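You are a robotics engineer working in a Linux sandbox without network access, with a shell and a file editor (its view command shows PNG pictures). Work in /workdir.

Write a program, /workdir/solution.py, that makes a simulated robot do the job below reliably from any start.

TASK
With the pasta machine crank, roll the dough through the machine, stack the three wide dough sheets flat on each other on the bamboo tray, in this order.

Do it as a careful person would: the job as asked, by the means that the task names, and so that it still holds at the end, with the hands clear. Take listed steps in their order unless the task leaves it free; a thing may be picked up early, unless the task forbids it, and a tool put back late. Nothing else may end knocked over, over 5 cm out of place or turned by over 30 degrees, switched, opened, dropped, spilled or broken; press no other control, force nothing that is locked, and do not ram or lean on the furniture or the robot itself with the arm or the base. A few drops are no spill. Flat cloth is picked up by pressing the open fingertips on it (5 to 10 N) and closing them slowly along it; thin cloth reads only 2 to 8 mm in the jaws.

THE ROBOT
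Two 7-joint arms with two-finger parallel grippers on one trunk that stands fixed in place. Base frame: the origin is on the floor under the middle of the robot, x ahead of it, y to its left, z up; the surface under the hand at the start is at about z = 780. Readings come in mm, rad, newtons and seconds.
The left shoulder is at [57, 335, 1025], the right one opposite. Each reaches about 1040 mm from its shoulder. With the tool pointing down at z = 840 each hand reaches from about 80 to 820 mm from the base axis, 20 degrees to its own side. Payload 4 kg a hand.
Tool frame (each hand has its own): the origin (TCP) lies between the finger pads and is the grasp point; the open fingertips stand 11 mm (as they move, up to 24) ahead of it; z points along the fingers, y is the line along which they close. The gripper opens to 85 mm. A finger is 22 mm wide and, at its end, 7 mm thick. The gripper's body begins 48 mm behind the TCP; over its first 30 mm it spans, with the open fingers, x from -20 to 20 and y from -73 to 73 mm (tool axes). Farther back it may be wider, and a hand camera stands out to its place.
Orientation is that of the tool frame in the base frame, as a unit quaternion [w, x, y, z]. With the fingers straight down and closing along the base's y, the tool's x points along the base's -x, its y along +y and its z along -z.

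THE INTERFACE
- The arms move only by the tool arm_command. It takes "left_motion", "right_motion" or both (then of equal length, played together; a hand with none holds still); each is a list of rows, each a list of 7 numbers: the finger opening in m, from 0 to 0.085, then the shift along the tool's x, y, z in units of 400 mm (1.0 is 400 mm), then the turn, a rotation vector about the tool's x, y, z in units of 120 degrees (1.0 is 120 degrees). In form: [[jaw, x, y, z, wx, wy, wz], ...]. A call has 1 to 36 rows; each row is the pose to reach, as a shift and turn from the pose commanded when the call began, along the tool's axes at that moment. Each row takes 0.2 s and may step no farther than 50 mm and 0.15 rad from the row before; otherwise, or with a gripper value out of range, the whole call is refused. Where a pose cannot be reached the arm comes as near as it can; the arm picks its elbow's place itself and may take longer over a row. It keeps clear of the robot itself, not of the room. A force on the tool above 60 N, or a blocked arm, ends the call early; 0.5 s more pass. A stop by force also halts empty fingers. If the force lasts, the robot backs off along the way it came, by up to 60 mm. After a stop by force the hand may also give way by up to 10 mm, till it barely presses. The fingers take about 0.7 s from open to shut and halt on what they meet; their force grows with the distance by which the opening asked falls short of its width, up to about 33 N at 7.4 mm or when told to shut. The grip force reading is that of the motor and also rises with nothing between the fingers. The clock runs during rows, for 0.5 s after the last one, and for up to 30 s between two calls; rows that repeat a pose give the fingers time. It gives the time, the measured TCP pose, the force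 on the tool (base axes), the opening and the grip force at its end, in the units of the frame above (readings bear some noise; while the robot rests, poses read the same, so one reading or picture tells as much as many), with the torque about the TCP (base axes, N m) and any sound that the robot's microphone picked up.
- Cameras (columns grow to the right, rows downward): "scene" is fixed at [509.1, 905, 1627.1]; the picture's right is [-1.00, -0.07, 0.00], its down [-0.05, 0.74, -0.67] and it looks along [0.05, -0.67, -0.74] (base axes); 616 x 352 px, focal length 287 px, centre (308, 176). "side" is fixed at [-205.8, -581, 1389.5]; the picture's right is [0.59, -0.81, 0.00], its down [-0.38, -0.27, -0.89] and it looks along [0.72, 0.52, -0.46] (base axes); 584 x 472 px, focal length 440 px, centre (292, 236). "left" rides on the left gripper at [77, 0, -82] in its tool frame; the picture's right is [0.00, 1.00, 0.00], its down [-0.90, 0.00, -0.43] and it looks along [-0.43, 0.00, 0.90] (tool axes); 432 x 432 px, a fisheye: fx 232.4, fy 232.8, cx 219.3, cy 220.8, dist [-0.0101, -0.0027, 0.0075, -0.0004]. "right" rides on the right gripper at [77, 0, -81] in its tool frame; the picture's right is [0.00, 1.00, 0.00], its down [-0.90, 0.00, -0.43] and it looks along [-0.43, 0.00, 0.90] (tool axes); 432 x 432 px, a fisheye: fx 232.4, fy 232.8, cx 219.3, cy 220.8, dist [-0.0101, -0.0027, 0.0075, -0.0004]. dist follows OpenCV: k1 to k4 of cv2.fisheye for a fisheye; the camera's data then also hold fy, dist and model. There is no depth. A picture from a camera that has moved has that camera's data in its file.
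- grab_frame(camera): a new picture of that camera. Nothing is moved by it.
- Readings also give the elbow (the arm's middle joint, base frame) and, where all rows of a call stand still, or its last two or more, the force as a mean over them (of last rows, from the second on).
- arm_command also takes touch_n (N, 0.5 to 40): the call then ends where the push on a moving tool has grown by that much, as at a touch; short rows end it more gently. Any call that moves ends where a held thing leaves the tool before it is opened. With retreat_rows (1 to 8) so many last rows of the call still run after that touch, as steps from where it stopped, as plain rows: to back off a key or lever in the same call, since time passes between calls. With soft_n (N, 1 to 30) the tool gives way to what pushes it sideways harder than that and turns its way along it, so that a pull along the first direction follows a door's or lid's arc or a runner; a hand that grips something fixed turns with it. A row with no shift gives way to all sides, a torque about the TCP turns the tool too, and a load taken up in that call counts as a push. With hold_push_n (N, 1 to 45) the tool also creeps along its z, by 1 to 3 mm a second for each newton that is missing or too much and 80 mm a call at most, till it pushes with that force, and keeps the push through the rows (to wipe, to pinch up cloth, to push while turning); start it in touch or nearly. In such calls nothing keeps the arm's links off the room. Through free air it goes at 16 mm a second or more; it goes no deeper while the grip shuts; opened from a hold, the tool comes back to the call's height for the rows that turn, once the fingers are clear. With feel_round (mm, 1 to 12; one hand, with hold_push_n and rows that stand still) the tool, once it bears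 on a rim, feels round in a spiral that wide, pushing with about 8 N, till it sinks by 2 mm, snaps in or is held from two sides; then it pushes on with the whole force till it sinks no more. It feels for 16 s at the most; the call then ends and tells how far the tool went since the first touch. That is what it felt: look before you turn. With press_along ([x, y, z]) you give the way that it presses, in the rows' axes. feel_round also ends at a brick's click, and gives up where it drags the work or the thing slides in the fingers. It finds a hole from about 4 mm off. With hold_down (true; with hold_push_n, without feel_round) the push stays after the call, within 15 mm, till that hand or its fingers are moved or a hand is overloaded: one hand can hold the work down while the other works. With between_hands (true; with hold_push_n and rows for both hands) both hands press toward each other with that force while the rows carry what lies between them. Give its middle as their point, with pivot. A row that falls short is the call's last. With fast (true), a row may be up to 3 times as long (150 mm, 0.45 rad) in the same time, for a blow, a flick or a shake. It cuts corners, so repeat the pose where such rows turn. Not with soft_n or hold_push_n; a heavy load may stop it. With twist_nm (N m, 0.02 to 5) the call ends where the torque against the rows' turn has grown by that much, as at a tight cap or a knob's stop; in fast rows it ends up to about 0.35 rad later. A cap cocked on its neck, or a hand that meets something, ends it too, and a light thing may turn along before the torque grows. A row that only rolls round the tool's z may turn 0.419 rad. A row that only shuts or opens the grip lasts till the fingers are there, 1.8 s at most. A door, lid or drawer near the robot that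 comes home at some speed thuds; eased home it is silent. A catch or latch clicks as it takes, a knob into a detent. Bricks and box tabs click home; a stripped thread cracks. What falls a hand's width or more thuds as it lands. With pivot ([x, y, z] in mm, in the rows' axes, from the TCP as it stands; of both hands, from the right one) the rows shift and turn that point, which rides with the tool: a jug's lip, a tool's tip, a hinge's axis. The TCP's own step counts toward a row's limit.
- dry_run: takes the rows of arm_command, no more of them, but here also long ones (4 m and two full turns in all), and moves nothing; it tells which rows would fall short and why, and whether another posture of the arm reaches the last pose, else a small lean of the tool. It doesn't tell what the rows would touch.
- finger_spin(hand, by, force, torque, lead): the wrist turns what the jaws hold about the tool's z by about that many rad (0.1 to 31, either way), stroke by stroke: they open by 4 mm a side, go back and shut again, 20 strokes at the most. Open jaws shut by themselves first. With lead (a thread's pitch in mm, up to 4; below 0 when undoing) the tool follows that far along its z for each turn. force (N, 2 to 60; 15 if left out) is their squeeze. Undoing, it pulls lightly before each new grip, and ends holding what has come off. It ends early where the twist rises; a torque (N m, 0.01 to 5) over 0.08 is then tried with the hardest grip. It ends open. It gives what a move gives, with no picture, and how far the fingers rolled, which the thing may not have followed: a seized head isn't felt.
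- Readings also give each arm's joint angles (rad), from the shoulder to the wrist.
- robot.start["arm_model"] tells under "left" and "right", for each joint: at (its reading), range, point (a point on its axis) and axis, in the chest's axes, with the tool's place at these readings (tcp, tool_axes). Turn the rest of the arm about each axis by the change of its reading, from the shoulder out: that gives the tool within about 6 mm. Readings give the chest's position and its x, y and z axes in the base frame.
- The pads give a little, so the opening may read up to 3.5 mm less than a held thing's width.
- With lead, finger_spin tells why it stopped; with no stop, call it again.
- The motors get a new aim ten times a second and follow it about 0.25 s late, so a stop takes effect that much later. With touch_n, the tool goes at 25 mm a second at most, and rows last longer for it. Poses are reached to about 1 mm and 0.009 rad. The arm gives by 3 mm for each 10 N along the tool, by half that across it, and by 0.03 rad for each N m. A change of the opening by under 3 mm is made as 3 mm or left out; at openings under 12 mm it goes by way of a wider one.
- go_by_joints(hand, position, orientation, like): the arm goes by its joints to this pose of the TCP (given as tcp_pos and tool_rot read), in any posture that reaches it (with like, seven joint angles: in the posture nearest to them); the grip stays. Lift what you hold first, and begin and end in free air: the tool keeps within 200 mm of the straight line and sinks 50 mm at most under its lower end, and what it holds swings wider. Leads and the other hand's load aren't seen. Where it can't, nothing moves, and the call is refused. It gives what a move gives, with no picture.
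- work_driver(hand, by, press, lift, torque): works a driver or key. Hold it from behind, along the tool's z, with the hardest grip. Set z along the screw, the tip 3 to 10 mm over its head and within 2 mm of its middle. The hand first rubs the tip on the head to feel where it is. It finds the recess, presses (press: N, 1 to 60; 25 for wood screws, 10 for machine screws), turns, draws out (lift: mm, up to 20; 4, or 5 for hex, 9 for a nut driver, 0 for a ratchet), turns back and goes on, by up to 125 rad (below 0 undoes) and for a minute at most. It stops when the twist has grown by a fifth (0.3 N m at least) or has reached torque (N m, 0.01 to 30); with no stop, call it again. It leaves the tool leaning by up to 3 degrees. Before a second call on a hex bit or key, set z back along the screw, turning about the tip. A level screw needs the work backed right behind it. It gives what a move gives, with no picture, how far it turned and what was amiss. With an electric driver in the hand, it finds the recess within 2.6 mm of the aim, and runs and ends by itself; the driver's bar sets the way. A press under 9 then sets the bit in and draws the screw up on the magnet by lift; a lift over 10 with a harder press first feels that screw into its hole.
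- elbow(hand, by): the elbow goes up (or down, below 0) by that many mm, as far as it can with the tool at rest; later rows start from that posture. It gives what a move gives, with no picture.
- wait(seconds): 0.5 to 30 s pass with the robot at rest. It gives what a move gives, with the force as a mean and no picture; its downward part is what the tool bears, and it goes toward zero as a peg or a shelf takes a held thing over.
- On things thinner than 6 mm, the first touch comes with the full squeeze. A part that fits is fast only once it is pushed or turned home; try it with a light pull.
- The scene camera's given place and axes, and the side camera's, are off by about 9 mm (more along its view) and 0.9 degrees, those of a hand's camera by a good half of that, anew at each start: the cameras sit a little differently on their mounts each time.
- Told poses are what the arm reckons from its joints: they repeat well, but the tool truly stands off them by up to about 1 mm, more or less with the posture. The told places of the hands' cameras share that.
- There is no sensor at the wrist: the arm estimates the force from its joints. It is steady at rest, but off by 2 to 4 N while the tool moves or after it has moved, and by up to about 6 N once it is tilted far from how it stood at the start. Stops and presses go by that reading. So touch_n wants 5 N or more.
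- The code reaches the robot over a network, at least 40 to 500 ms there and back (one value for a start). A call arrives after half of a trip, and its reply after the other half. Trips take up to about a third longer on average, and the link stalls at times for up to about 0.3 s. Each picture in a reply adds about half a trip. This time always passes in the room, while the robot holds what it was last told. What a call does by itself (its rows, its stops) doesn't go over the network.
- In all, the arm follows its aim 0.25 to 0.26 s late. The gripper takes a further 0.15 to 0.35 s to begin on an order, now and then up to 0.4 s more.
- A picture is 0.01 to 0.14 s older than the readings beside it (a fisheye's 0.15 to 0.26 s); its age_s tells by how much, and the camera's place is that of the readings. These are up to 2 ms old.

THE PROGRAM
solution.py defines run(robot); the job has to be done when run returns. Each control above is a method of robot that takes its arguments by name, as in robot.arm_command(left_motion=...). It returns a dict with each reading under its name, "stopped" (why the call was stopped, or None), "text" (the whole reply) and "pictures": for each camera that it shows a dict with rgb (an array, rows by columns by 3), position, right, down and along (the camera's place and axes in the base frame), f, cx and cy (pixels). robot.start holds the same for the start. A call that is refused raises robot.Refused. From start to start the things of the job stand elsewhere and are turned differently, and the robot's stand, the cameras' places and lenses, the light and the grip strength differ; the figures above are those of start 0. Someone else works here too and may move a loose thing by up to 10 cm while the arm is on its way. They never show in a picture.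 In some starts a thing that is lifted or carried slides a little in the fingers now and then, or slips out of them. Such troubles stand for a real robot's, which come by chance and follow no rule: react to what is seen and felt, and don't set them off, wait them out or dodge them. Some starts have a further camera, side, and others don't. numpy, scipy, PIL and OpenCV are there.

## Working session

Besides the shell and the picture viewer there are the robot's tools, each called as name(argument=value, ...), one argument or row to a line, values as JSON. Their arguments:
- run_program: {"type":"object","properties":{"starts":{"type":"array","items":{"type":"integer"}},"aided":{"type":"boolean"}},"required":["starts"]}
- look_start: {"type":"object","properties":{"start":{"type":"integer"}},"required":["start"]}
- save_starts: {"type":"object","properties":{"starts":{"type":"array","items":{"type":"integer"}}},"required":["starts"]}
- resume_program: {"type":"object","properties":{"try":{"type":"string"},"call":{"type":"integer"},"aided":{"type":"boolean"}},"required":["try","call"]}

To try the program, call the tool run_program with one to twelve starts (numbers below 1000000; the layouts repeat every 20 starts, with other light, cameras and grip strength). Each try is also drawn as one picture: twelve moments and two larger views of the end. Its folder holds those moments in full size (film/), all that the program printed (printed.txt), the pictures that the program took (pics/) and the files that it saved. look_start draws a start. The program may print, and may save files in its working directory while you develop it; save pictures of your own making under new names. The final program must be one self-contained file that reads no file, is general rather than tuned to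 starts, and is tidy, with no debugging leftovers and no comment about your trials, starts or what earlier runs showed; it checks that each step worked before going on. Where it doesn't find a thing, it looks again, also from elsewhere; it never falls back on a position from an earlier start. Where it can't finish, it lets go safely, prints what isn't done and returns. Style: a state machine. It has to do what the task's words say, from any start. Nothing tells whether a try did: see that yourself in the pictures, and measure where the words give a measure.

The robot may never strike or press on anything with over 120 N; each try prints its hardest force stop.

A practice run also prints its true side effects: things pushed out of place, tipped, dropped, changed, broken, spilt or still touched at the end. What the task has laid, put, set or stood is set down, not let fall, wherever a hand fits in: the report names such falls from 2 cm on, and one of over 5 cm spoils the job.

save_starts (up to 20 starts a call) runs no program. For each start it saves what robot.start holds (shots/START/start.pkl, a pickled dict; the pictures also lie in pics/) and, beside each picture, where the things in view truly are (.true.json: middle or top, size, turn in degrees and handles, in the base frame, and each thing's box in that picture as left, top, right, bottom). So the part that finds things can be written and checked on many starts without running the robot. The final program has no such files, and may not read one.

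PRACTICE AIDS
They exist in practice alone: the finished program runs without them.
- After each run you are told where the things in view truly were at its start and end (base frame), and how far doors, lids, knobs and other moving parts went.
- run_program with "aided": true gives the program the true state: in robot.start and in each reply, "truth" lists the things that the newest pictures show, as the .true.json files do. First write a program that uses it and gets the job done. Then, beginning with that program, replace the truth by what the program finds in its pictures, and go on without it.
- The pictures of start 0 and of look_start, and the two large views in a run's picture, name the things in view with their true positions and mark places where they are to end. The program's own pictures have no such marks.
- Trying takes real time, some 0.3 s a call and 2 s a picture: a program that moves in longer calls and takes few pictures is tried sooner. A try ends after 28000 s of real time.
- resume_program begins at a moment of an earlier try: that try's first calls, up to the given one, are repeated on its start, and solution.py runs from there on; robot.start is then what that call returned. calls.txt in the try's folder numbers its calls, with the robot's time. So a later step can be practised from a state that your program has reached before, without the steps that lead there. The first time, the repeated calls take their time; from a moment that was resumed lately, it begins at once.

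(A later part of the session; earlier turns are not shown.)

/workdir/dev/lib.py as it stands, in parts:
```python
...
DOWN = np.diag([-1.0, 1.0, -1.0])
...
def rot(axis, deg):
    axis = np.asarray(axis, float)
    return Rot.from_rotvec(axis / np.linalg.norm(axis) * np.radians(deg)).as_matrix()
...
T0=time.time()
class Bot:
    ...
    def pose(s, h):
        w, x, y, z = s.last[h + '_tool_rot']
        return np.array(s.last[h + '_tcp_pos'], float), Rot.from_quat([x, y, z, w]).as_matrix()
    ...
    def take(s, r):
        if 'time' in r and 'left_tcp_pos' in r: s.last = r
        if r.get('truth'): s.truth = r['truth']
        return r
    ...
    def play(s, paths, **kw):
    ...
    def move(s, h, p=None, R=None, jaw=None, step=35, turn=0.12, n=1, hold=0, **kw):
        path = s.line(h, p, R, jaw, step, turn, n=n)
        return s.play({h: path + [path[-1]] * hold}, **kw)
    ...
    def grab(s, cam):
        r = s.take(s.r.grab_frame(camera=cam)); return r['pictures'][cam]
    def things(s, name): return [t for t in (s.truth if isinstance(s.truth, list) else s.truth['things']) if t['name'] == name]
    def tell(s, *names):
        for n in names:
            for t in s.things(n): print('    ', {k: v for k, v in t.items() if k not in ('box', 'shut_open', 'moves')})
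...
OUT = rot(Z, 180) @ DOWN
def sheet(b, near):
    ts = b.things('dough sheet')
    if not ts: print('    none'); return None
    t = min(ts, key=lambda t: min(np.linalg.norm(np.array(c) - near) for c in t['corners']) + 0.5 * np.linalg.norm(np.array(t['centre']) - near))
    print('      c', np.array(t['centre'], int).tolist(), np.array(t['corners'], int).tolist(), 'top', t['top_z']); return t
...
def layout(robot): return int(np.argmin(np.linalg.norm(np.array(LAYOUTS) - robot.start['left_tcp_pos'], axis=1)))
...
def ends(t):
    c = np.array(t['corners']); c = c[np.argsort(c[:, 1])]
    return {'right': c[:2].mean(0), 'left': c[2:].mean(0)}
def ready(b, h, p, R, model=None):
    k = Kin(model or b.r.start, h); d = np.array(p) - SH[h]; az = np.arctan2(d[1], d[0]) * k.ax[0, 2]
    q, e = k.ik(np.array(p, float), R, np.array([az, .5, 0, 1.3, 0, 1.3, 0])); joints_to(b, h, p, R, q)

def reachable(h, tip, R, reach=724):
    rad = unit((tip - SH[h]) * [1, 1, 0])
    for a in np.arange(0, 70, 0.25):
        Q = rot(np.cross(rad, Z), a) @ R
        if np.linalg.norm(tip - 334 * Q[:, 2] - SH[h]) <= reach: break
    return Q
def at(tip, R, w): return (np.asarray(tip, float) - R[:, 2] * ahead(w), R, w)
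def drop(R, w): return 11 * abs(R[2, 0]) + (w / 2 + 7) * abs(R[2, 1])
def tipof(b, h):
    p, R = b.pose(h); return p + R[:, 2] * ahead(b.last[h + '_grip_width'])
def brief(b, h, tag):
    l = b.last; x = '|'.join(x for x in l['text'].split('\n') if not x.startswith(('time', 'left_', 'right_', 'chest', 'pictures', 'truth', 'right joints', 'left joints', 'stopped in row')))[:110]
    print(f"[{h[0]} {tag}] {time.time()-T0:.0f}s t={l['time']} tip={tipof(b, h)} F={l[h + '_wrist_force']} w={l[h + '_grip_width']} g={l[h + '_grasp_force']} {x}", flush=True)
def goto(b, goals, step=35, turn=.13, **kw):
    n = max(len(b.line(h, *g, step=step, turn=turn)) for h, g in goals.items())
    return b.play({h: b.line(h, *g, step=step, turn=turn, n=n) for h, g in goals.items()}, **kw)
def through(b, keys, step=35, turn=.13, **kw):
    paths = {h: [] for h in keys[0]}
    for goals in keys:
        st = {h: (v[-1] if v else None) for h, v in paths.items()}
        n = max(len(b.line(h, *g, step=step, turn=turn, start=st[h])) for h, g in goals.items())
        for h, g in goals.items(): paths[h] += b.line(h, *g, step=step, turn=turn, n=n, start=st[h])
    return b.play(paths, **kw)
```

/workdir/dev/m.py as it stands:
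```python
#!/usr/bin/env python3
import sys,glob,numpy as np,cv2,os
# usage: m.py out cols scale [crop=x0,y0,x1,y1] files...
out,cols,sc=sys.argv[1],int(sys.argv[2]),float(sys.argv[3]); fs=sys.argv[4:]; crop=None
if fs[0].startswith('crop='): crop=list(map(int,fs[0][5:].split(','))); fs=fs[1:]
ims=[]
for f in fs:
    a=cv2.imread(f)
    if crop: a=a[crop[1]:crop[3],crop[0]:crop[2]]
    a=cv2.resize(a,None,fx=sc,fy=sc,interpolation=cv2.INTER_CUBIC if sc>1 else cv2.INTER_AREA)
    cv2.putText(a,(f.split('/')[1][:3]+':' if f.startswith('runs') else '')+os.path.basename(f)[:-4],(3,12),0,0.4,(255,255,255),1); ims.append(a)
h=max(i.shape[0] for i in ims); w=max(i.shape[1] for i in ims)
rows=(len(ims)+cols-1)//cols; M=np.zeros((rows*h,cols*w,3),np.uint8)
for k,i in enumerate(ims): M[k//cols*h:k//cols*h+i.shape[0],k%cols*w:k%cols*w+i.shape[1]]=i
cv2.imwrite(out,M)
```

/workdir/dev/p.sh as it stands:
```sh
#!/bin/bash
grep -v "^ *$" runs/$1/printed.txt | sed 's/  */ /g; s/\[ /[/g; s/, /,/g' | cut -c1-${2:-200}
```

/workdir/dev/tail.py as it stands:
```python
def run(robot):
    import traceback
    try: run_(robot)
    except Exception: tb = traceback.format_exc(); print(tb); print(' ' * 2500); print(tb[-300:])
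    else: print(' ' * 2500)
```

run_program(
  starts=[1,4,6,11,12,13],
  aided=true,
)

```text
start 1: the program ran to its end; ended at 76 s after 46 calls; force stops 0; side effects: none; picture: runs/011_start1/film.png
truly, at the start (base frame, mm): pasta machine crank middle [503.0, -495.0, 871.0], turned to -0.0 degrees (shut 0.0, open 360.0); flattened dough piece middle [532.0, -547.0, 901.0]; dough sheet middle [804.0, -276.0, 782.0]; dough sheet middle [740.0, -286.0, 782.0]; dough sheet middle [676.0, -285.0, 782.0]; bamboo tray middle [636.0, 440.0, 796.0], turned -83.0 degrees; dough lump middle [616.0, 74.0, 827.0]; floury dough bowl middle [608.0, 58.0, 827.0], turned -90.0 degrees; purple spatula middle [522.0, -296.0, 784.0], turned -151.0 degrees; dough ball middle [797.0, 105.0, 797.0]; plain roller middle [566.0, -548.0, 880.0], turned to -0.0 degrees (shut 0.0, open 360.0); dough ball middle [811.0, 57.0, 797.0]
truly, at the end (base frame, mm): pasta machine crank middle [503.0, -495.0, 871.0], turned to -0.0 degrees (shut 0.0, open 360.0); flattened dough piece middle [532.0, -547.0, 901.0]; dough sheet middle [799.0, -278.0, 785.0]; dough sheet middle [740.0, -288.0, 782.0]; dough sheet middle [675.0, -279.0, 782.0]; bamboo tray middle [636.0, 440.0, 796.0], turned -83.0 degrees; dough ball middle [864.0, -93.0, 795.0]; margarine tub middle [865.0, -563.0, 826.0], turned -65.0 degrees; margarine lid middle [865.0, -563.0, 866.0], turned -65.0 degrees; thickness dial middle [668.0, -536.0, 880.0], turned to 45.0 degrees (shut 0.0, open 270.0); dough ball middle [910.0, -85.0, 795.0]; blue plastic basin middle [814.0, -586.0, 829.0], turned -90.0 degrees; baking powder tub middle [750.0, -585.0, 835.0], turned 100.0 degrees; purple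 spatula middle [522.0, -296.0, 784.0], turned -151.0 degrees; baking powder lid middle [750.0, -585.0, 884.0], turned 100.0 degrees; dough lump middle [616.0, 74.0, 827.0]
truly, parts that move: pasta machine crank turns from 0 (shut) to 360 (open) degrees: -0 at the start, -0 to -0 on the way, -0 at the end; plain roller turns from 0 (shut) to 360 (open) degrees: -0 at the start, -0 to -0 on the way, -0 at the end; thickness dial turns from 0 (shut) to 270 (open) degrees: 45 at the start, 45 to 45 on the way, 45 at the end; right wide noodle roller turns from 0 (shut) to 360 (open) degrees: 0 at the start, 0 to 0 on the way, 0 at the end; right fine noodle roller turns from 0 (shut) to 360 (open) degrees: 0 at the start, 0 to 0 on the way, 0 at the end

start 4: the program ran to its end; ended at 73 s after 46 calls; force stops 0; side effects: none; picture: runs/011_start4/film.png
truly, at the start (base frame, mm): pasta machine crank middle [503.0, -495.0, 871.0], turned to -0.0 degrees (shut 0.0, open 360.0); flattened dough piece middle [532.0, -547.0, 901.0]; dough sheet middle [804.0, -276.0, 782.0]; dough sheet middle [740.0, -286.0, 782.0]; dough sheet middle [676.0, -285.0, 782.0]; bamboo tray middle [722.0, 445.0, 796.0], turned -85.0 degrees; purple spatula middle [522.0, -296.0, 784.0], turned -151.0 degrees; plain roller middle [566.0, -548.0, 880.0], turned to -0.0 degrees (shut 0.0, open 360.0); dough lump middle [616.0, 74.0, 827.0]; floury dough bowl middle [608.0, 58.0, 827.0], turned -90.0 degrees; thickness dial middle [668.0, -536.0, 880.0], turned to 45.0 degrees (shut 0.0, open 270.0); left wide noodle roller middle [563.0, -600.0, 887.0], turned to 0.0 degrees (shut 0.0, open 360.0); right wide noodle roller middle [562.0, -617.0, 887.0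], turned to 0.0 degrees (shut 0.0, open 360.0); left fine noodle roller middle [561.0, -635.0, 887.0], turned to 0.0 degrees (shut 0.0, open 360.0); right fine noodle roller middle [560.0, -652.0, 887.0], turned to 0.0 degrees (shut 0.0, open 360.0)
truly, at the end (base frame, mm): pasta machine crank middle [503.0, -495.0, 871.0], turned to -0.0 degrees (shut 0.0, open 360.0); flattened dough piece middle [532.0, -547.0, 901.0]; dough sheet middle [805.0, -278.0, 782.0]; dough sheet middle [738.0, -289.0, 784.0]; dough sheet middle [675.0, -288.0, 782.0]; bamboo tray middle [722.0, 445.0, 796.0], turned -85.0 degrees; margarine tub middle [865.0, -563.0, 826.0], turned -65.0 degrees; margarine lid middle [865.0, -563.0, 866.0], turned -65.0 degrees; thickness dial middle [668.0, -536.0, 880.0], turned to 45.0 degrees (shut 0.0, open 270.0); blue plastic basin middle [814.0, -586.0, 829.0], turned -90.0 degrees; baking powder tub middle [750.0, -585.0, 835.0], turned 100.0 degrees; baking powder lid middle [750.0, -585.0, 884.0], turned 100.0 degrees; tapioca flour middle [816.0, -612.0, 829.0]; dough ball middle [864.0, -93.0, 795.0]; clear flour bag middle [803.0, -628.0, 854.0]; purple spatula middle [522.0, -296.0, 784.0], turned -151.0 degrees
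truly, parts that move: pasta machine crank turns from 0 (shut) to 360 (open) degrees: -0 at the start, -0 to -0 on the way, -0 at the end; plain roller turns from 0 (shut) to 360 (open) degrees: -0 at the start, -0 to -0 on the way, -0 at the end; thickness dial turns from 0 (shut) to 270 (open) degrees: 45 at the start, 45 to 45 on the way, 45 at the end; left wide noodle roller turns from 0 (shut) to 360 (open) degrees: 0 at the start, 0 to 0 on the way, 0 at the end; right wide noodle roller turns from 0 (shut) to 360 (open) degrees: 0 at the start, 0 to 0 on the way, 0 at the end; left fine noodle roller turns from 0 (shut) to 360 (open) degrees: 0 at the start, 0 to 0 on the way, 0 at the end; right fine noodle roller turns from 0 (shut) to 360 (open) degrees: 0 at the start, 0 to 0 on the way, 0 at the end

start 6: the program ran to its end; ended at 69 s after 46 calls; force stops 0; side effects: none; picture: runs/011_start6/film.png
truly, at the start (base frame, mm): pasta machine crank middle [503.0, -495.0, 871.0], turned to -0.0 degrees (shut 0.0, open 360.0); flattened dough piece middle [532.0, -547.0, 901.0]; dough sheet middle [804.0, -276.0, 782.0]; dough sheet middle [740.0, -286.0, 782.0]; dough sheet middle [676.0, -285.0, 782.0]; bamboo tray middle [599.0, 461.0, 796.0], turned -89.0 degrees; dough lump middle [616.0, 74.0, 827.0]; floury dough bowl middle [608.0, 58.0, 827.0], turned -90.0 degrees; purple spatula middle [522.0, -296.0, 784.0], turned -151.0 degrees; rested dough strip middle [727.0, 322.0, 791.0], its own corners [[644.0, 339.0, 791.0], [644.0, 310.0, 791.0], [810.0, 305.0, 790.0], [810.0, 334.0, 791.0]], 100% lying open; plain roller middle [566.0, -548.0, 880.0], turned to -0.0 degrees (shut 0.0, open 360.0); rested dough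 strip middle [738.0, 360.0, 791.0], its own corners [[663.0, 372.0, 790.0], [664.0, 347.0, 790.0], [812.0, 348.0, 790.0], [812.0, 373.0, 790.0]], 100% lying open; dough ball middle [797.0, 105.0, 797.0]; rested dough strip middle [722.0, 398.0, 791.0], its own corners [[633.0, 411.0, 790.0], [634.0, 380.0, 791.0], [811.0, 385.0, 791.0], [810.0, 416.0, 791.0]], 100% lying open; thickness dial middle [668.0, -536.0, 880.0], turned to 45.0 degrees (shut 0.0, open 270.0); dough ball middle [811.0, 57.0, 797.0]
truly, at the end (base frame, mm): pasta machine crank middle [503.0, -495.0, 871.0], turned to -0.0 degrees (shut 0.0, open 360.0); flattened dough piece middle [532.0, -547.0, 901.0]; dough sheet middle [805.0, -272.0, 782.0]; dough sheet middle [738.0, -287.0, 783.0]; dough sheet middle [674.0, -282.0, 782.0]; bamboo tray middle [599.0, 461.0, 796.0], turned -89.0 degrees; dough ball middle [864.0, -93.0, 795.0]; margarine tub middle [865.0, -563.0, 826.0], turned -65.0 degrees; margarine lid middle [865.0, -563.0, 866.0], turned -65.0 degrees; thickness dial middle [668.0, -536.0, 880.0], turned to 45.0 degrees (shut 0.0, open 270.0); dough lump middle [616.0, 74.0, 827.0]; blue plastic basin middle [814.0, -586.0, 829.0], turned -90.0 degrees; baking powder tub middle [750.0, -585.0, 835.0], turned 100.0 degrees; dough ball middle [910.0, -85.0, 795.0]; floury dough bowl middle [608.0, 58.0, 827.0], turned -90.0 degrees; baking powder lid middle [750.0, -585.0, 884.0], turned 100.0 degrees
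truly, parts that move: pasta machine crank turns from 0 (shut) to 360 (open) degrees: -0 at the start, -0 to -0 on the way, -0 at the end; plain roller turns from 0 (shut) to 360 (open) degrees: -0 at the start, -0 to -0 on the way, -0 at the end; thickness dial turns from 0 (shut) to 270 (open) degrees: 45 at the start, 45 to 45 on the way, 45 at the end; left wide noodle roller turns from 0 (shut) to 360 (open) degrees: 0 at the start, 0 to 0 on the way, 0 at the end; right wide noodle roller turns from 0 (shut) to 360 (open) degrees: 0 at the start, 0 to 0 on the way, 0 at the end; left fine noodle roller turns from 0 (shut) to 360 (open) degrees: 0 at the start, 0 to 0 on the way, 0 at the end; right fine noodle roller turns from 0 (shut) to 360 (open) degrees: 0 at the start, 0 to 0 on the way, 0 at the end

start 11: the program ran to its end; ended at 104 s after 64 calls; force stops 0; side effects: none; picture: runs/011_start11/film.png
truly, at the start (base frame, mm): pasta machine crank middle [503.0, -495.0, 871.0], turned to -0.0 degrees (shut 0.0, open 360.0); flattened dough piece middle [532.0, -547.0, 901.0]; dough sheet middle [804.0, -276.0, 782.0]; dough sheet middle [740.0, -285.0, 782.0]; dough sheet middle [676.0, -285.0, 782.0]; bamboo tray middle [712.0, 429.0, 796.0], turned -86.0 degrees; dough lump middle [616.0, 74.0, 827.0]; floury dough bowl middle [608.0, 58.0, 827.0], turned -90.0 degrees; purple spatula middle [522.0, -296.0, 784.0], turned -151.0 degrees; plain roller middle [566.0, -548.0, 880.0], turned to -0.0 degrees (shut 0.0, open 360.0)
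truly, at the end (base frame, mm): pasta machine crank middle [503.0, -495.0, 871.0], turned to -0.0 degrees (shut 0.0, open 360.0); flattened dough piece middle [532.0, -547.0, 901.0]; dough sheet middle [797.0, -273.0, 796.0]; dough sheet middle [741.0, -281.0, 782.0]; dough sheet middle [673.0, -285.0, 782.0]; bamboo tray middle [712.0, 429.0, 796.0], turned -86.0 degrees; margarine tub middle [865.0, -562.0, 826.0], turned -65.0 degrees; margarine lid middle [865.0, -562.0, 866.0], turned -65.0 degrees; thickness dial middle [668.0, -536.0, 880.0], turned to 45.0 degrees (shut 0.0, open 270.0); blue plastic basin middle [814.0, -586.0, 829.0], turned -90.0 degrees; baking powder tub middle [750.0, -585.0, 835.0], turned 100.0 degrees; baking powder lid middle [750.0, -585.0, 884.0], turned 100.0 degrees; tapioca flour middle [816.0, -612.0, 829.0]; dough ball middle [864.0, -93.0, 795.0]; clear flour bag middle [803.0, -628.0, 854.0]; purple spatula middle [522.0, -296.0, 784.0], turned -151.0 degrees
truly, parts that move: pasta machine crank turns from 0 (shut) to 360 (open) degrees: -0 at the start, -0 to -0 on the way, -0 at the end; plain roller turns from 0 (shut) to 360 (open) degrees: -0 at the start, -0 to -0 on the way, -0 at the end; thickness dial turns from 0 (shut) to 270 (open) degrees: 45 at the start, 45 to 45 on the way, 45 at the end; right wide noodle roller turns from 0 (shut) to 360 (open) degrees: 0 at the start, 0 to 0 on the way, 0 at the end; left fine noodle roller turns from 0 (shut) to 360 (open) degrees: 0 at the start, 0 to 0 on the way, 0 at the end; right fine noodle roller turns from 0 (shut) to 360 (open) degrees: 0 at the start, 0 to 0 on the way, 0 at the end

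start 12: the program ran to its end; ended at 69 s after 32 calls; force stops 0; side effects: dough sheet is still touched; picture: runs/011_start12/film.png
truly, at the start (base frame, mm): pasta machine crank middle [503.0, -495.0, 871.0], turned to -0.0 degrees (shut 0.0, open 360.0); flattened dough piece middle [532.0, -547.0, 901.0]; dough sheet middle [804.0, -276.0, 782.0]; dough sheet middle [740.0, -286.0, 782.0]; dough sheet middle [676.0, -285.0, 782.0]; bamboo tray middle [695.0, 449.0, 796.0], turned -97.0 degrees; purple spatula middle [522.0, -296.0, 784.0], turned -151.0 degrees; dough lump middle [616.0, 74.0, 827.0]; floury dough bowl middle [608.0, 58.0, 827.0], turned -90.0 degrees; plain roller middle [566.0, -548.0, 880.0], turned to -0.0 degrees (shut 0.0, open 360.0); left wide noodle roller middle [563.0, -600.0, 887.0], turned to 0.0 degrees (shut 0.0, open 360.0); thickness dial middle [668.0, -536.0, 880.0], turned to 45.0 degrees (shut 0.0, open 270.0); right wide noodle roller middle [562.0, -617.0, 887.0], turned to 0.0 degrees (shut 0.0, open 360.0); left fine noodle roller middle [561.0, -635.0, 887.0], turned to 0.0 degrees (shut 0.0, open 360.0); right fine noodle roller middle [560.0, -652.0, 887.0], turned to 0.0 degrees (shut 0.0, open 360.0); baking powder lid middle [750.0, -585.0, 884.0], turned 100.0 degrees
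truly, at the end (base frame, mm): pasta machine crank middle [503.0, -495.0, 871.0], turned to -0.0 degrees (shut 0.0, open 360.0); flattened dough piece middle [532.0, -547.0, 901.0]; dough sheet middle [804.0, -276.0, 782.0]; dough sheet middle [739.0, -282.0, 796.0]; dough sheet middle [674.0, -292.0, 783.0]; bamboo tray middle [695.0, 449.0, 796.0], turned -97.0 degrees; dough ball middle [864.0, -93.0, 795.0]; dough ball middle [862.0, -39.0, 795.0]; dough ball middle [910.0, -85.0, 795.0]; purple spatula middle [522.0, -296.0, 784.0], turned -151.0 degrees; dough ball middle [909.0, -37.0, 796.0]; dough ball middle [867.0, 9.0, 797.0]; dough ball middle [811.0, 57.0, 797.0]; dough ball middle [911.0, 16.0, 796.0]; dough ball middle [859.0, 54.0, 795.0]; floury dough bowl middle [608.0, 58.0, 827.0], turned -90.0 degrees
truly, parts that move: pasta machine crank turns from 0 (shut) to 360 (open) degrees: -0 at the start, -0 to -0 on the way, -0 at the end; plain roller turns from 0 (shut) to 360 (open) degrees: -0 at the start, -0 to -0 on the way, -0 at the end; left wide noodle roller turns from 0 (shut) to 360 (open) degrees: 0 at the start, 0 to 0 on the way, 0 at the end; thickness dial turns from 0 (shut) to 270 (open) degrees: 45 at the start, 45 to 45 on the way, 45 at the end; right wide noodle roller turns from 0 (shut) to 360 (open) degrees: 0 at the start, 0 to 0 on the way, 0 at the end; left fine noodle roller turns from 0 (shut) to 360 (open) degrees: 0 at the start, 0 to 0 on the way, 0 at the end; right fine noodle roller turns from 0 (shut) to 360 (open) degrees: 0 at the start, 0 to 0 on the way, 0 at the end

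start 13: the program ran to its end; ended at 34 s after 19 calls; force stops 0; side effects: dough sheet is still touched; picture: runs/011_start13/film.png
truly, at the start (base frame, mm): pasta machine crank middle [503.0, -495.0, 871.0], turned to -0.0 degrees (shut 0.0, open 360.0); flattened dough piece middle [532.0, -547.0, 901.0]; dough sheet middle [804.0, -276.0, 782.0]; dough sheet middle [740.0, -286.0, 782.0]; dough sheet middle [676.0, -285.0, 782.0]; bamboo tray middle [705.0, 461.0, 796.0], turned -91.0 degrees; purple spatula middle [522.0, -296.0, 784.0], turned -151.0 degrees; dough lump middle [616.0, 74.0, 827.0]; floury dough bowl middle [608.0, 58.0, 827.0], turned -90.0 degrees; plain roller middle [566.0, -548.0, 880.0], turned to -0.0 degrees (shut 0.0, open 360.0); thickness dial middle [668.0, -536.0, 880.0], turned to 45.0 degrees (shut 0.0, open 270.0); left wide noodle roller middle [563.0, -600.0, 887.0], turned to 0.0 degrees (shut 0.0, open 360.0); right wide noodle roller middle [562.0, -617.0, 887.0], turned to 0.0 degrees (shut 0.0, open 360.0); left fine noodle roller middle [561.0, -635.0, 887.0], turned to 0.0 degrees (shut 0.0, open 360.0); right fine noodle roller middle [560.0, -652.0, 887.0], turned to 0.0 degrees (shut 0.0, open 360.0); dough ball middle [797.0, 105.0, 797.0]
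truly, at the end (base frame, mm): pasta machine crank middle [503.0, -495.0, 871.0], turned to -0.0 degrees (shut 0.0, open 360.0); flattened dough piece middle [532.0, -547.0, 901.0]; dough sheet middle [804.0, -276.0, 782.0]; dough sheet middle [740.0, -286.0, 782.0]; dough sheet middle [674.0, -298.0, 790.0]; bamboo tray middle [705.0, 461.0, 796.0], turned -91.0 degrees; purple spatula middle [522.0, -296.0, 784.0], turned -151.0 degrees; thickness dial middle [668.0, -536.0, 880.0], turned to 45.0 degrees (shut 0.0, open 270.0); plain roller middle [566.0, -548.0, 880.0], turned to -0.0 degrees (shut 0.0, open 360.0); baking powder tub middle [750.0, -585.0, 835.0], turned 100.0 degrees; baking powder lid middle [750.0, -585.0, 884.0], turned 100.0 degrees; blue plastic basin middle [814.0, -586.0, 829.0], turned -90.0 degrees; right wide noodle roller middle [562.0, -617.0, 887.0], turned to 0.0 degrees (shut 0.0, open 360.0); margarine tub middle [865.0, -563.0, 826.0], turned -65.0 degrees; margarine lid middle [865.0, -563.0, 866.0], turned -65.0 degrees; tapioca flour middle [816.0, -612.0, 829.0]
truly, parts that move: pasta machine crank turns from 0 (shut) to 360 (open) degrees: -0 at the start, -0 to -0 on the way, -0 at the end; plain roller turns from 0 (shut) to 360 (open) degrees: -0 at the start, -0 to -0 on the way, -0 at the end; thickness dial turns from 0 (shut) to 270 (open) degrees: 45 at the start, 45 to 45 on the way, 45 at the end; left wide noodle roller turns from 0 (shut) to 360 (open) degrees: 0 at the start, 0 to 0 on the way, 0 at the end; right wide noodle roller turns from 0 (shut) to 360 (open) degrees: 0 at the start, 0 to 0 on the way, 0 at the end; left fine noodle roller turns from 0 (shut) to 360 (open) degrees: 0 at the start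, 0 to 0 on the way, 0 at the end; right fine noodle roller turns from 0 (shut) to 360 (open) degrees: 0 at the start, 0 to 0 on the way, 0 at the end
```

```bash
cd /workdir; for s in 1 4 6 11 12 13; do echo == $s; dev/p.sh 011_start$s | tail -n +3 | sed "s/{.*}//" | tr '\n' ' ' | sed 's/ \([A-H] [678]\)/\n\1/g'; echo; done
```

```text
== 1
A 676 left  5s  at8: z=1.9 F=6.5 w=8.4 g=1.2 top=10 cor=[(-16,2),(-11,2)]  free: z=32.9 F=-0.5 w=16.5 g=0.0 top=9 cor=[(-10,2),(-5,2)]
B 676 right  37s  at8: z=1.7 F=6.8 w=8.4 g=0.9 top=9 cor=[(-16,2),(-4,1)]  free: z=31.3 F=0.7 w=16.5 g=0.1 top=9 cor=[(-18,1),(-5,1)]
C 740 left  62s  at8: z=1.6 F=5.9 w=7.3 g=1.0 top=6 cor=[(-18,3),(-23,2)]  free: z=32.8 F=-1.0 w=16.5 g=0.2 top=6 cor=[(-18,2),(-24,2)]
D 740 right  89s  at8: z=0.9 F=5.5 w=8.1 g=1.0 top=6 cor=[(-1,1),(-3,1)]  free: z=33.9 F=0.3 w=16.0 g=0.1 top=6 cor=[(-1,1),(-2,1)]
E 804 left  114s  at8: z=2.0 F=4.9 w=8.1 g=1.0 top=6 cor=[(-15,2),(-5,3)]  free: z=35.2 F=-0.4 w=16.0 g=0.0 top=6 cor=[(-16,2),(-4,1)]
F 804 right  144s  at8: z=1.5 F=6.1 w=8.1 g=2.1 top=16 cor=[(-16,2),(-26,6)]  shut: z=1.9 F=3.4 w=3.1 g=7.6 top=19 cor=[(-18,3),(-33,6)]  lift: z=26.3 F=0.1 w=3.1 g=4.3 top=44 cor=[(-28,15),(-36,25)]  free: z=32.9 F=0.9 w=15.7 g=0.1 top=23 cor=[(-50,16),(-24,5)] 
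== 4
C 676 left  5s  at8: z=1.6 F=6.4 w=7.8 g=0.5 top=4 cor=[(-19,3),(-12,2)]  free: z=34.6 F=-1.2 w=16.4 g=0.1 top=4 cor=[(-18,2),(-5,2)]
D 676 right  26s  at8: z=0.5 F=5.7 w=7.8 g=1.1 top=8 cor=[(-9,2),(0,1)]  free: z=35.4 F=-1.2 w=16.4 g=0.1 top=8 cor=[(-10,2),(0,0)]
E 740 left  49s  at8: z=0.4 F=6.6 w=8.4 g=0.3 top=7 cor=[(-17,6),(-17,0)]  free: z=35.3 F=0.2 w=16.4 g=0.1 top=6 cor=[(-17,5),(-15,1)]
F 740 right  71s  at8: z=0.7 F=6.6 w=8.7 g=1.6 top=17 cor=[(-16,3),(-27,1)]  shut: z=0.9 F=4.7 w=4.3 g=5.4 top=20 cor=[(-16,2),(-29,1)]  lift: z=26.6 F=-1.2 w=4.0 g=5.5 top=46 cor=[(-21,24),(-29,23)]  free: z=32.2 F=0.4 w=16.1 g=0.1 top=23 cor=[(-13,3),(-24,3)]
G 804 left  125s  at8: z=3.5 F=5.3 w=8.1 g=0.2 top=5 cor=[(-26,1),(-10,1)]  free: z=39.2 F=4.0 w=16.1 g=0.1 top=6 cor=[(-23,3),(-6,1)]
H 804 right  181s  at8: z=1.0 F=6.1 w=9.6 g=3.5 top=5 cor=[(-3,2),(4,2)]  free: z=35.4 F=0.1 w=15.5 g=0.0 top=5 cor=[(-5,2),(2,2)] 
== 6
E 676 left  5s  at8: z=0.6 F=5.4 w=6.1 g=1.7 top=7 cor=[(-18,0),(-13,2)]  free: z=35.0 F=0.8 w=16.0 g=0.0 top=7 cor=[(-19,1),(-12,2)]
G 676 right  27s  at8: z=3.5 F=3.3 w=8.8 g=0.0 top=7 cor=[(-16,2),(-9,4)]  free: z=37.6 F=-0.1 w=15.6 g=0.0 top=7 cor=[(-15,2),(-7,3)]
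H 740 left  50s  at8: z=0.7 F=7.0 w=8.8 g=0.1 top=6 cor=[(-13,2),(-6,0)]  free: z=34.7 F=0.3 w=15.6 g=0.0 top=6 cor=[(-9,3),(-5,0)]
A 740 right  70s  at8: z=1.2 F=6.0 w=7.1 g=1.5 top=13 cor=[(-5,4),(-13,3)]  shut: z=1.6 F=3.1 w=2.4 g=11.1 top=18 cor=[(-7,3),(-20,2)]  lift: z=25.7 F=-0.8 w=2.0 g=9.8 top=43 cor=[(-12,23),(-26,24)]  free: z=31.2 F=0.6 w=16.0 g=0.1 top=21 cor=[(-5,3),(-16,2)]
B 804 left  123s  at8: z=1.8 F=5.9 w=6.5 g=1.8 top=6 cor=[(-27,3),(-3,1)]  free: z=31.9 F=0.4 w=16.0 g=0.1 top=5 cor=[(-30,3),(-4,1)]
C 804 right  161s  at8: z=1.8 F=6.2 w=6.8 g=0.9 top=8 cor=[(-19,2),(-12,3)]  free: z=33.9 F=-1.3 w=15.6 g=0.1 top=8 cor=[(-18,2),(-8,2)] 
== 11
D 676 left  6s  at8: z=-0.1 F=6.3 w=7.2 g=0.3 top=6 cor=[(-10,1),(-2,1)]  free: z=34.2 F=0.3 w=15.9 g=0.0 top=6 cor=[(-11,1),(-1,1)]
H 676 right  29s  at8: z=0.8 F=5.3 w=5.6 g=0.8 top=6 cor=[(-5,3),(0,1)]  free: z=34.9 F=0.9 w=15.6 g=0.1 top=42 cor=[(-13,41),(6,7)]  again: z=36.7 F=0.3 w=40.8 g=0.1 top=6 cor=[(-4,2),(6,1)]
B 740 left  64s  at8: z=0.4 F=4.7 w=7.6 g=0.7 top=9 cor=[(-16,3),(-26,1)]  free: z=31.7 F=-0.7 w=16.4 g=0.1 top=9 cor=[(-16,3),(-29,2)]
G 740 right  91s  at8: z=1.9 F=6.0 w=8.0 g=0.5 top=12 cor=[(-13,4),(-24,8)]  shut: z=1.5 F=1.8 w=0.0 g=24.7 top=13 cor=[(-13,2),(-31,2)]  lift: z=28.4 F=-0.5 w=2.0 g=0.1 top=17 cor=[(-7,1),(-24,11)]  free: z=36.5 F=-0.5 w=15.9 g=0.1 top=9 cor=[(-7,1),(-15,6)]
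A 804 left  145s  at8: z=0.5 F=5.7 w=7.6 g=1.9 top=11 cor=[(-18,3),(6,2)]  shut: z=1.0 F=2.3 w=2.4 g=9.3 top=13 cor=[(-21,3),(5,2)]  lift: z=28.0 F=0.6 w=2.0 g=8.0 top=42 cor=[(-25,29),(0,22)]  free: z=33.3 F=0.1 w=15.9 g=0.0 top=47 cor=[(-27,44),(4,17)]  again: z=32.9 F=0.4 w=40.0 g=0.0 top=19 cor=[(-17,5),(9,2)]
E 804 right  277s  at8: z=0.2 F=6.2 w=6.4 g=0.8 top=19 cor=[(-12,0),(-8,1)]  shut: z=1.8 F=4.4 w=0.8 g=0.1 top=19 cor=[(-7,4),(-16,1)]  lift: z=28.4 F=0.2 w=0.8 g=0.1 top=37 cor=[(-11,33),(-21,24)]  free: z=34.9 F=0.0 w=15.6 g=0.1 top=46 cor=[(-9,42),(-15,29)]  again: z=34.6 F=-1.1 w=42.8 g=0.0 top=53 cor=[(15,41),(15,41)] STUCK 
== 12
G 676 left  5s  at8: z=3.2 F=4.7 w=7.6 g=0.1 top=4 cor=[(-20,3),(-7,3)]  free: z=37.4 F=-1.5 w=15.5 g=0.1 top=4 cor=[(-19,2),(-5,2)]
F 676 right  30s  at8: z=1.8 F=6.3 w=6.0 g=2.4 top=16 cor=[(-15,2),(-8,1)]  shut: z=1.6 F=2.7 w=2.8 g=4.8 top=21 cor=[(-17,3),(-7,1)]  lift: z=25.3 F=-1.8 w=2.8 g=4.0 top=46 cor=[(-22,18),(-15,11)]  free: z=30.7 F=-0.2 w=16.0 g=0.1 top=22 cor=[(-15,2),(-7,1)]
A 740 left  91s  at8: z=1.3 F=5.8 w=6.9 g=0.9 top=11 cor=[(-13,4),(-23,1)]  shut: z=1.8 F=5.0 w=1.5 g=14.1 top=13 cor=[(-15,4),(-27,3)]  lift: z=26.6 F=-1.2 w=2.8 g=0.1 top=19 cor=[(-18,5),(-31,6)]  free: z=35.9 F=-0.8 w=16.4 g=0.1 top=45 cor=[(-23,36),(-17,40)]  again: z=36.5 F=-1.1 w=42.0 g=0.1 top=53 cor=[(-13,48),(-9,45)] STUCK 
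== 13
B 676 left  6s  at8: z=0.4 F=5.0 w=5.3 g=1.5 top=8 cor=[(-17,3),(-23,1)]  free: z=31.4 F=-0.8 w=16.3 g=0.0 top=8 cor=[(-19,3),(-19,2)]
E 676 right  31s  at8: z=-0.2 F=5.2 w=8.4 g=0.1 top=8 cor=[(-16,1),(-10,7)]  free: z=34.7 F=-1.8 w=16.3 g=0.2 top=41 cor=[(-15,35),(-12,40)]  again: z=36.7 F=-1.8 w=40.3 g=0.1 top=42 cor=[(5,36),(8,39)] STUCK 
```

```bash
cd /workdir; ls runs/011_start1/pics/*right.png | xargs -n1 basename | tr '\n' ' '; python3 dev/m.py dev/b.png 5 1.3 crop=90,100,350,320 $(ls runs/011_start1/pics/*right.png | tail -n +2 | sed -n '2p;4p;8p;11p;12p') $(ls runs/011_start4/pics/*right.png | tail -n +2 | sed -n '2p;4p;6p;7p;8p') $(ls runs/011_start12/pics/*right.png | tail -n +2 | sed -n '2p;3p;4p;6p;7p')
```

```text
000_right.png 007_right.png 010_right.png 015_right.png 019_right.png 024_right.png 028_right.png 033_right.png 036_right.png 041_right.png 045_right.png 051_right.png 058_right.png 
```

View /workdir/dev/b.png

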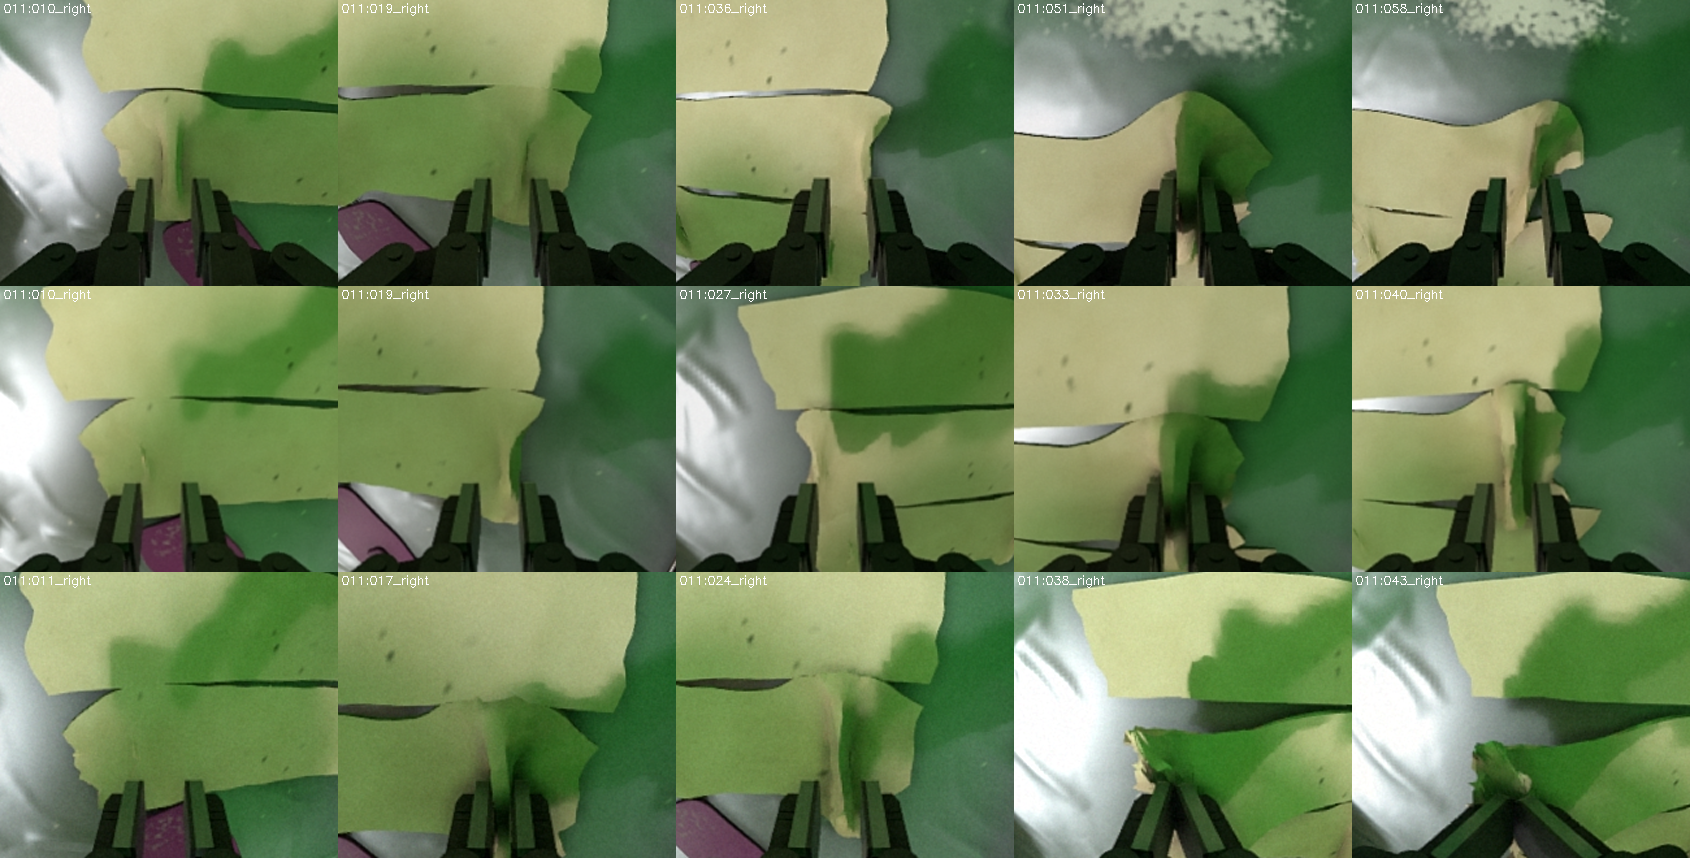

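```bash
cd /workdir
cat > dev/e9.py <<'EOF'
def spat(b, fast):
    h = 'right'; s = b.things('purple spatula')[0]; c = np.array(s['centre']) * [1, 1, 0] + Z * 780; az = s['yaw'] + 180; d = rot(Z, az) @ X
    sh = min(b.things('dough sheet'), key=lambda t: t['centre'][0]); sc = np.array(sh['centre'])
    g = c - d * 50; R = rot(Z, az) @ OUT; tip = c + d * 133
    through(b, [{h: at(c + d * 60 + Z * 70, R, 85)}]); b.grab(h)
    through(b, [{h: at(g + Z * 40, R, 36)}, {h: at(g + Z * 4, R, 36)}], step=15)
    b.play({h: [(at(g + Z * 1, R, 18)[0], R, 0)] * 3}); brief(b, h, 'grip')
    p0 = b.cmd[h][0]
    def put(t, yaw, pitch, roll=0):
        Q = rot(Z, yaw) @ rot(Y, pitch) @ rot(X, roll) @ rot(Z, -az); return {h: (np.array(t, float) + Q @ (p0 - tip), Q @ R, 0)}
    through(b, [put(tip + [0, 0, 20], az, 0)], step=10)
    if not fast:
        through(b, [put([560, -150, 900], 0, 0)]); ready(b, 'left', [520, -50, 950], rot(X, -50) @ rot(Z, -90) @ DOWN); b.grab('left')
        goto(b, {'left': (np.array([520, 100, 1000.]), b.cmd['left'][1], 85)})
    y = sc[1]
    through(b, [put([620, y, 810], 0, 12), put([620, y, 779], 0, 12)], step=15); brief(b, h, 'down'); b.tell('purple spatula')
    if fast: b.play({h: [put([695, y, 779], 0, 12)[h]] * 2}, fast=True)
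    else:
        goto(b, put([660, y, 779], 0, 12), step=6); sheet(b, sc); b.grab(h)
        goto(b, put([695, y, 779], 0, 12), step=6)
    brief(b, h, 'in'); sheet(b, sc); b.grab(h); b.tell('purple spatula')
    goto(b, put([695, y, 830], 0, 0), step=10); sheet(b, sc); b.grab(h); b.grab('scene')
def rev(b, sites):
    h = 'right'; sheets = sorted(b.things('dough sheet'), key=lambda t: t['centre'][0])
    for t, (w0, foot) in zip(sheets, sites):
        e = ends(t)['right'] * [1, 1, 0] + Z * 780; c = np.array(t['centre']); p = e + Y * (foot + w0 / 2); p[0] = c[0]
        R = reachable(h, p + Z * 20, OUT, 729); P = lambda w, up, dy=0: at(p + Z * (up + drop(R, 0)) + Y * dy, R if up < 30 else reachable(h, p + Z * up + Y * dy, OUT), w)
        def st(tag):
            l = b.last; s = min(b.things('dough sheet'), key=lambda k: abs(k['centre'][0] - c[0])); k = np.array(s['corners']); k = k[np.argsort(k[:, 1])]
            print(f"  {tag}: z={tipof(b, h)[2]-780:.1f} w={l[h + '_grip_width']} g={l[h + '_grasp_force']} top={s['top_z']-780:.0f} cor={[(int(q[1] - p[1]), int(q[2] - 780)) for q in k]}", flush=True); return s['top_z'] - 780
        print(w0, foot, f'{time.time()-T0:.0f}s')
        through(b, [{h: P(w0, 45)}, {h: P(w0, 7)}], step=25); st('above')
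        b.move(h, P(w0, -6)[0], R, touch_n=5, step=2); dz = b.pose(h)[0][2] - P(w0, 0)[0][2]
        b.play({h: [P(w, dz) for w in np.r_[np.linspace(w0, 8, int((w0 - 8) / 4) + 1)[1:], 8]]}, hold_push_n=6); st('at8')
        b.play({h: [P(3, dz + 3)] * 2}); st('shut')
        goto(b, {h: P(3, 50, 20)}, step=12); goto(b, {h: P(3, 130, 40)}, step=20); st('lift'); b.grab('side')
        b.take(b.r.wait(seconds=3)); st('wait')
        through(b, [{h: P(3, 100, 70)}, {h: P(3, 60, 35)}, {h: P(3, 25, 8)}, {h: P(3, 4, 0)}], step=12); st('laid'); b.grab(h)
        b.play({h: [P(8, 4)] * 2})
        b.move(h, P(8, -6)[0], R, touch_n=5, step=2); dz = b.pose(h)[0][2] - P(8, 0)[0][2]
        b.play({h: [P(w, dz) for w in np.r_[np.linspace(8, 85, 16)[1:], 85]]}, hold_push_n=5); st('spread')
        goto(b, {h: P(85, 70)}, step=15); top = st('free'); b.grab(h)
        if top > 50: print('STUCK'); return
def run_(robot):
    b = Bot(robot); L = layout(robot)
    ready(b, 'right', [560, -330, 1030], OUT)
    if L in (1, 4): spat(b, L == 4)
    else: rev(b, {2: [(85, 52), (85, 25), (70, 25)], 16: [(70, 25), (70, 10), (85, 10)]}[L])
EOF
cat dev/lib.py dev/e9.py dev/tail.py > solution.py
```

```text
(no output)
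```

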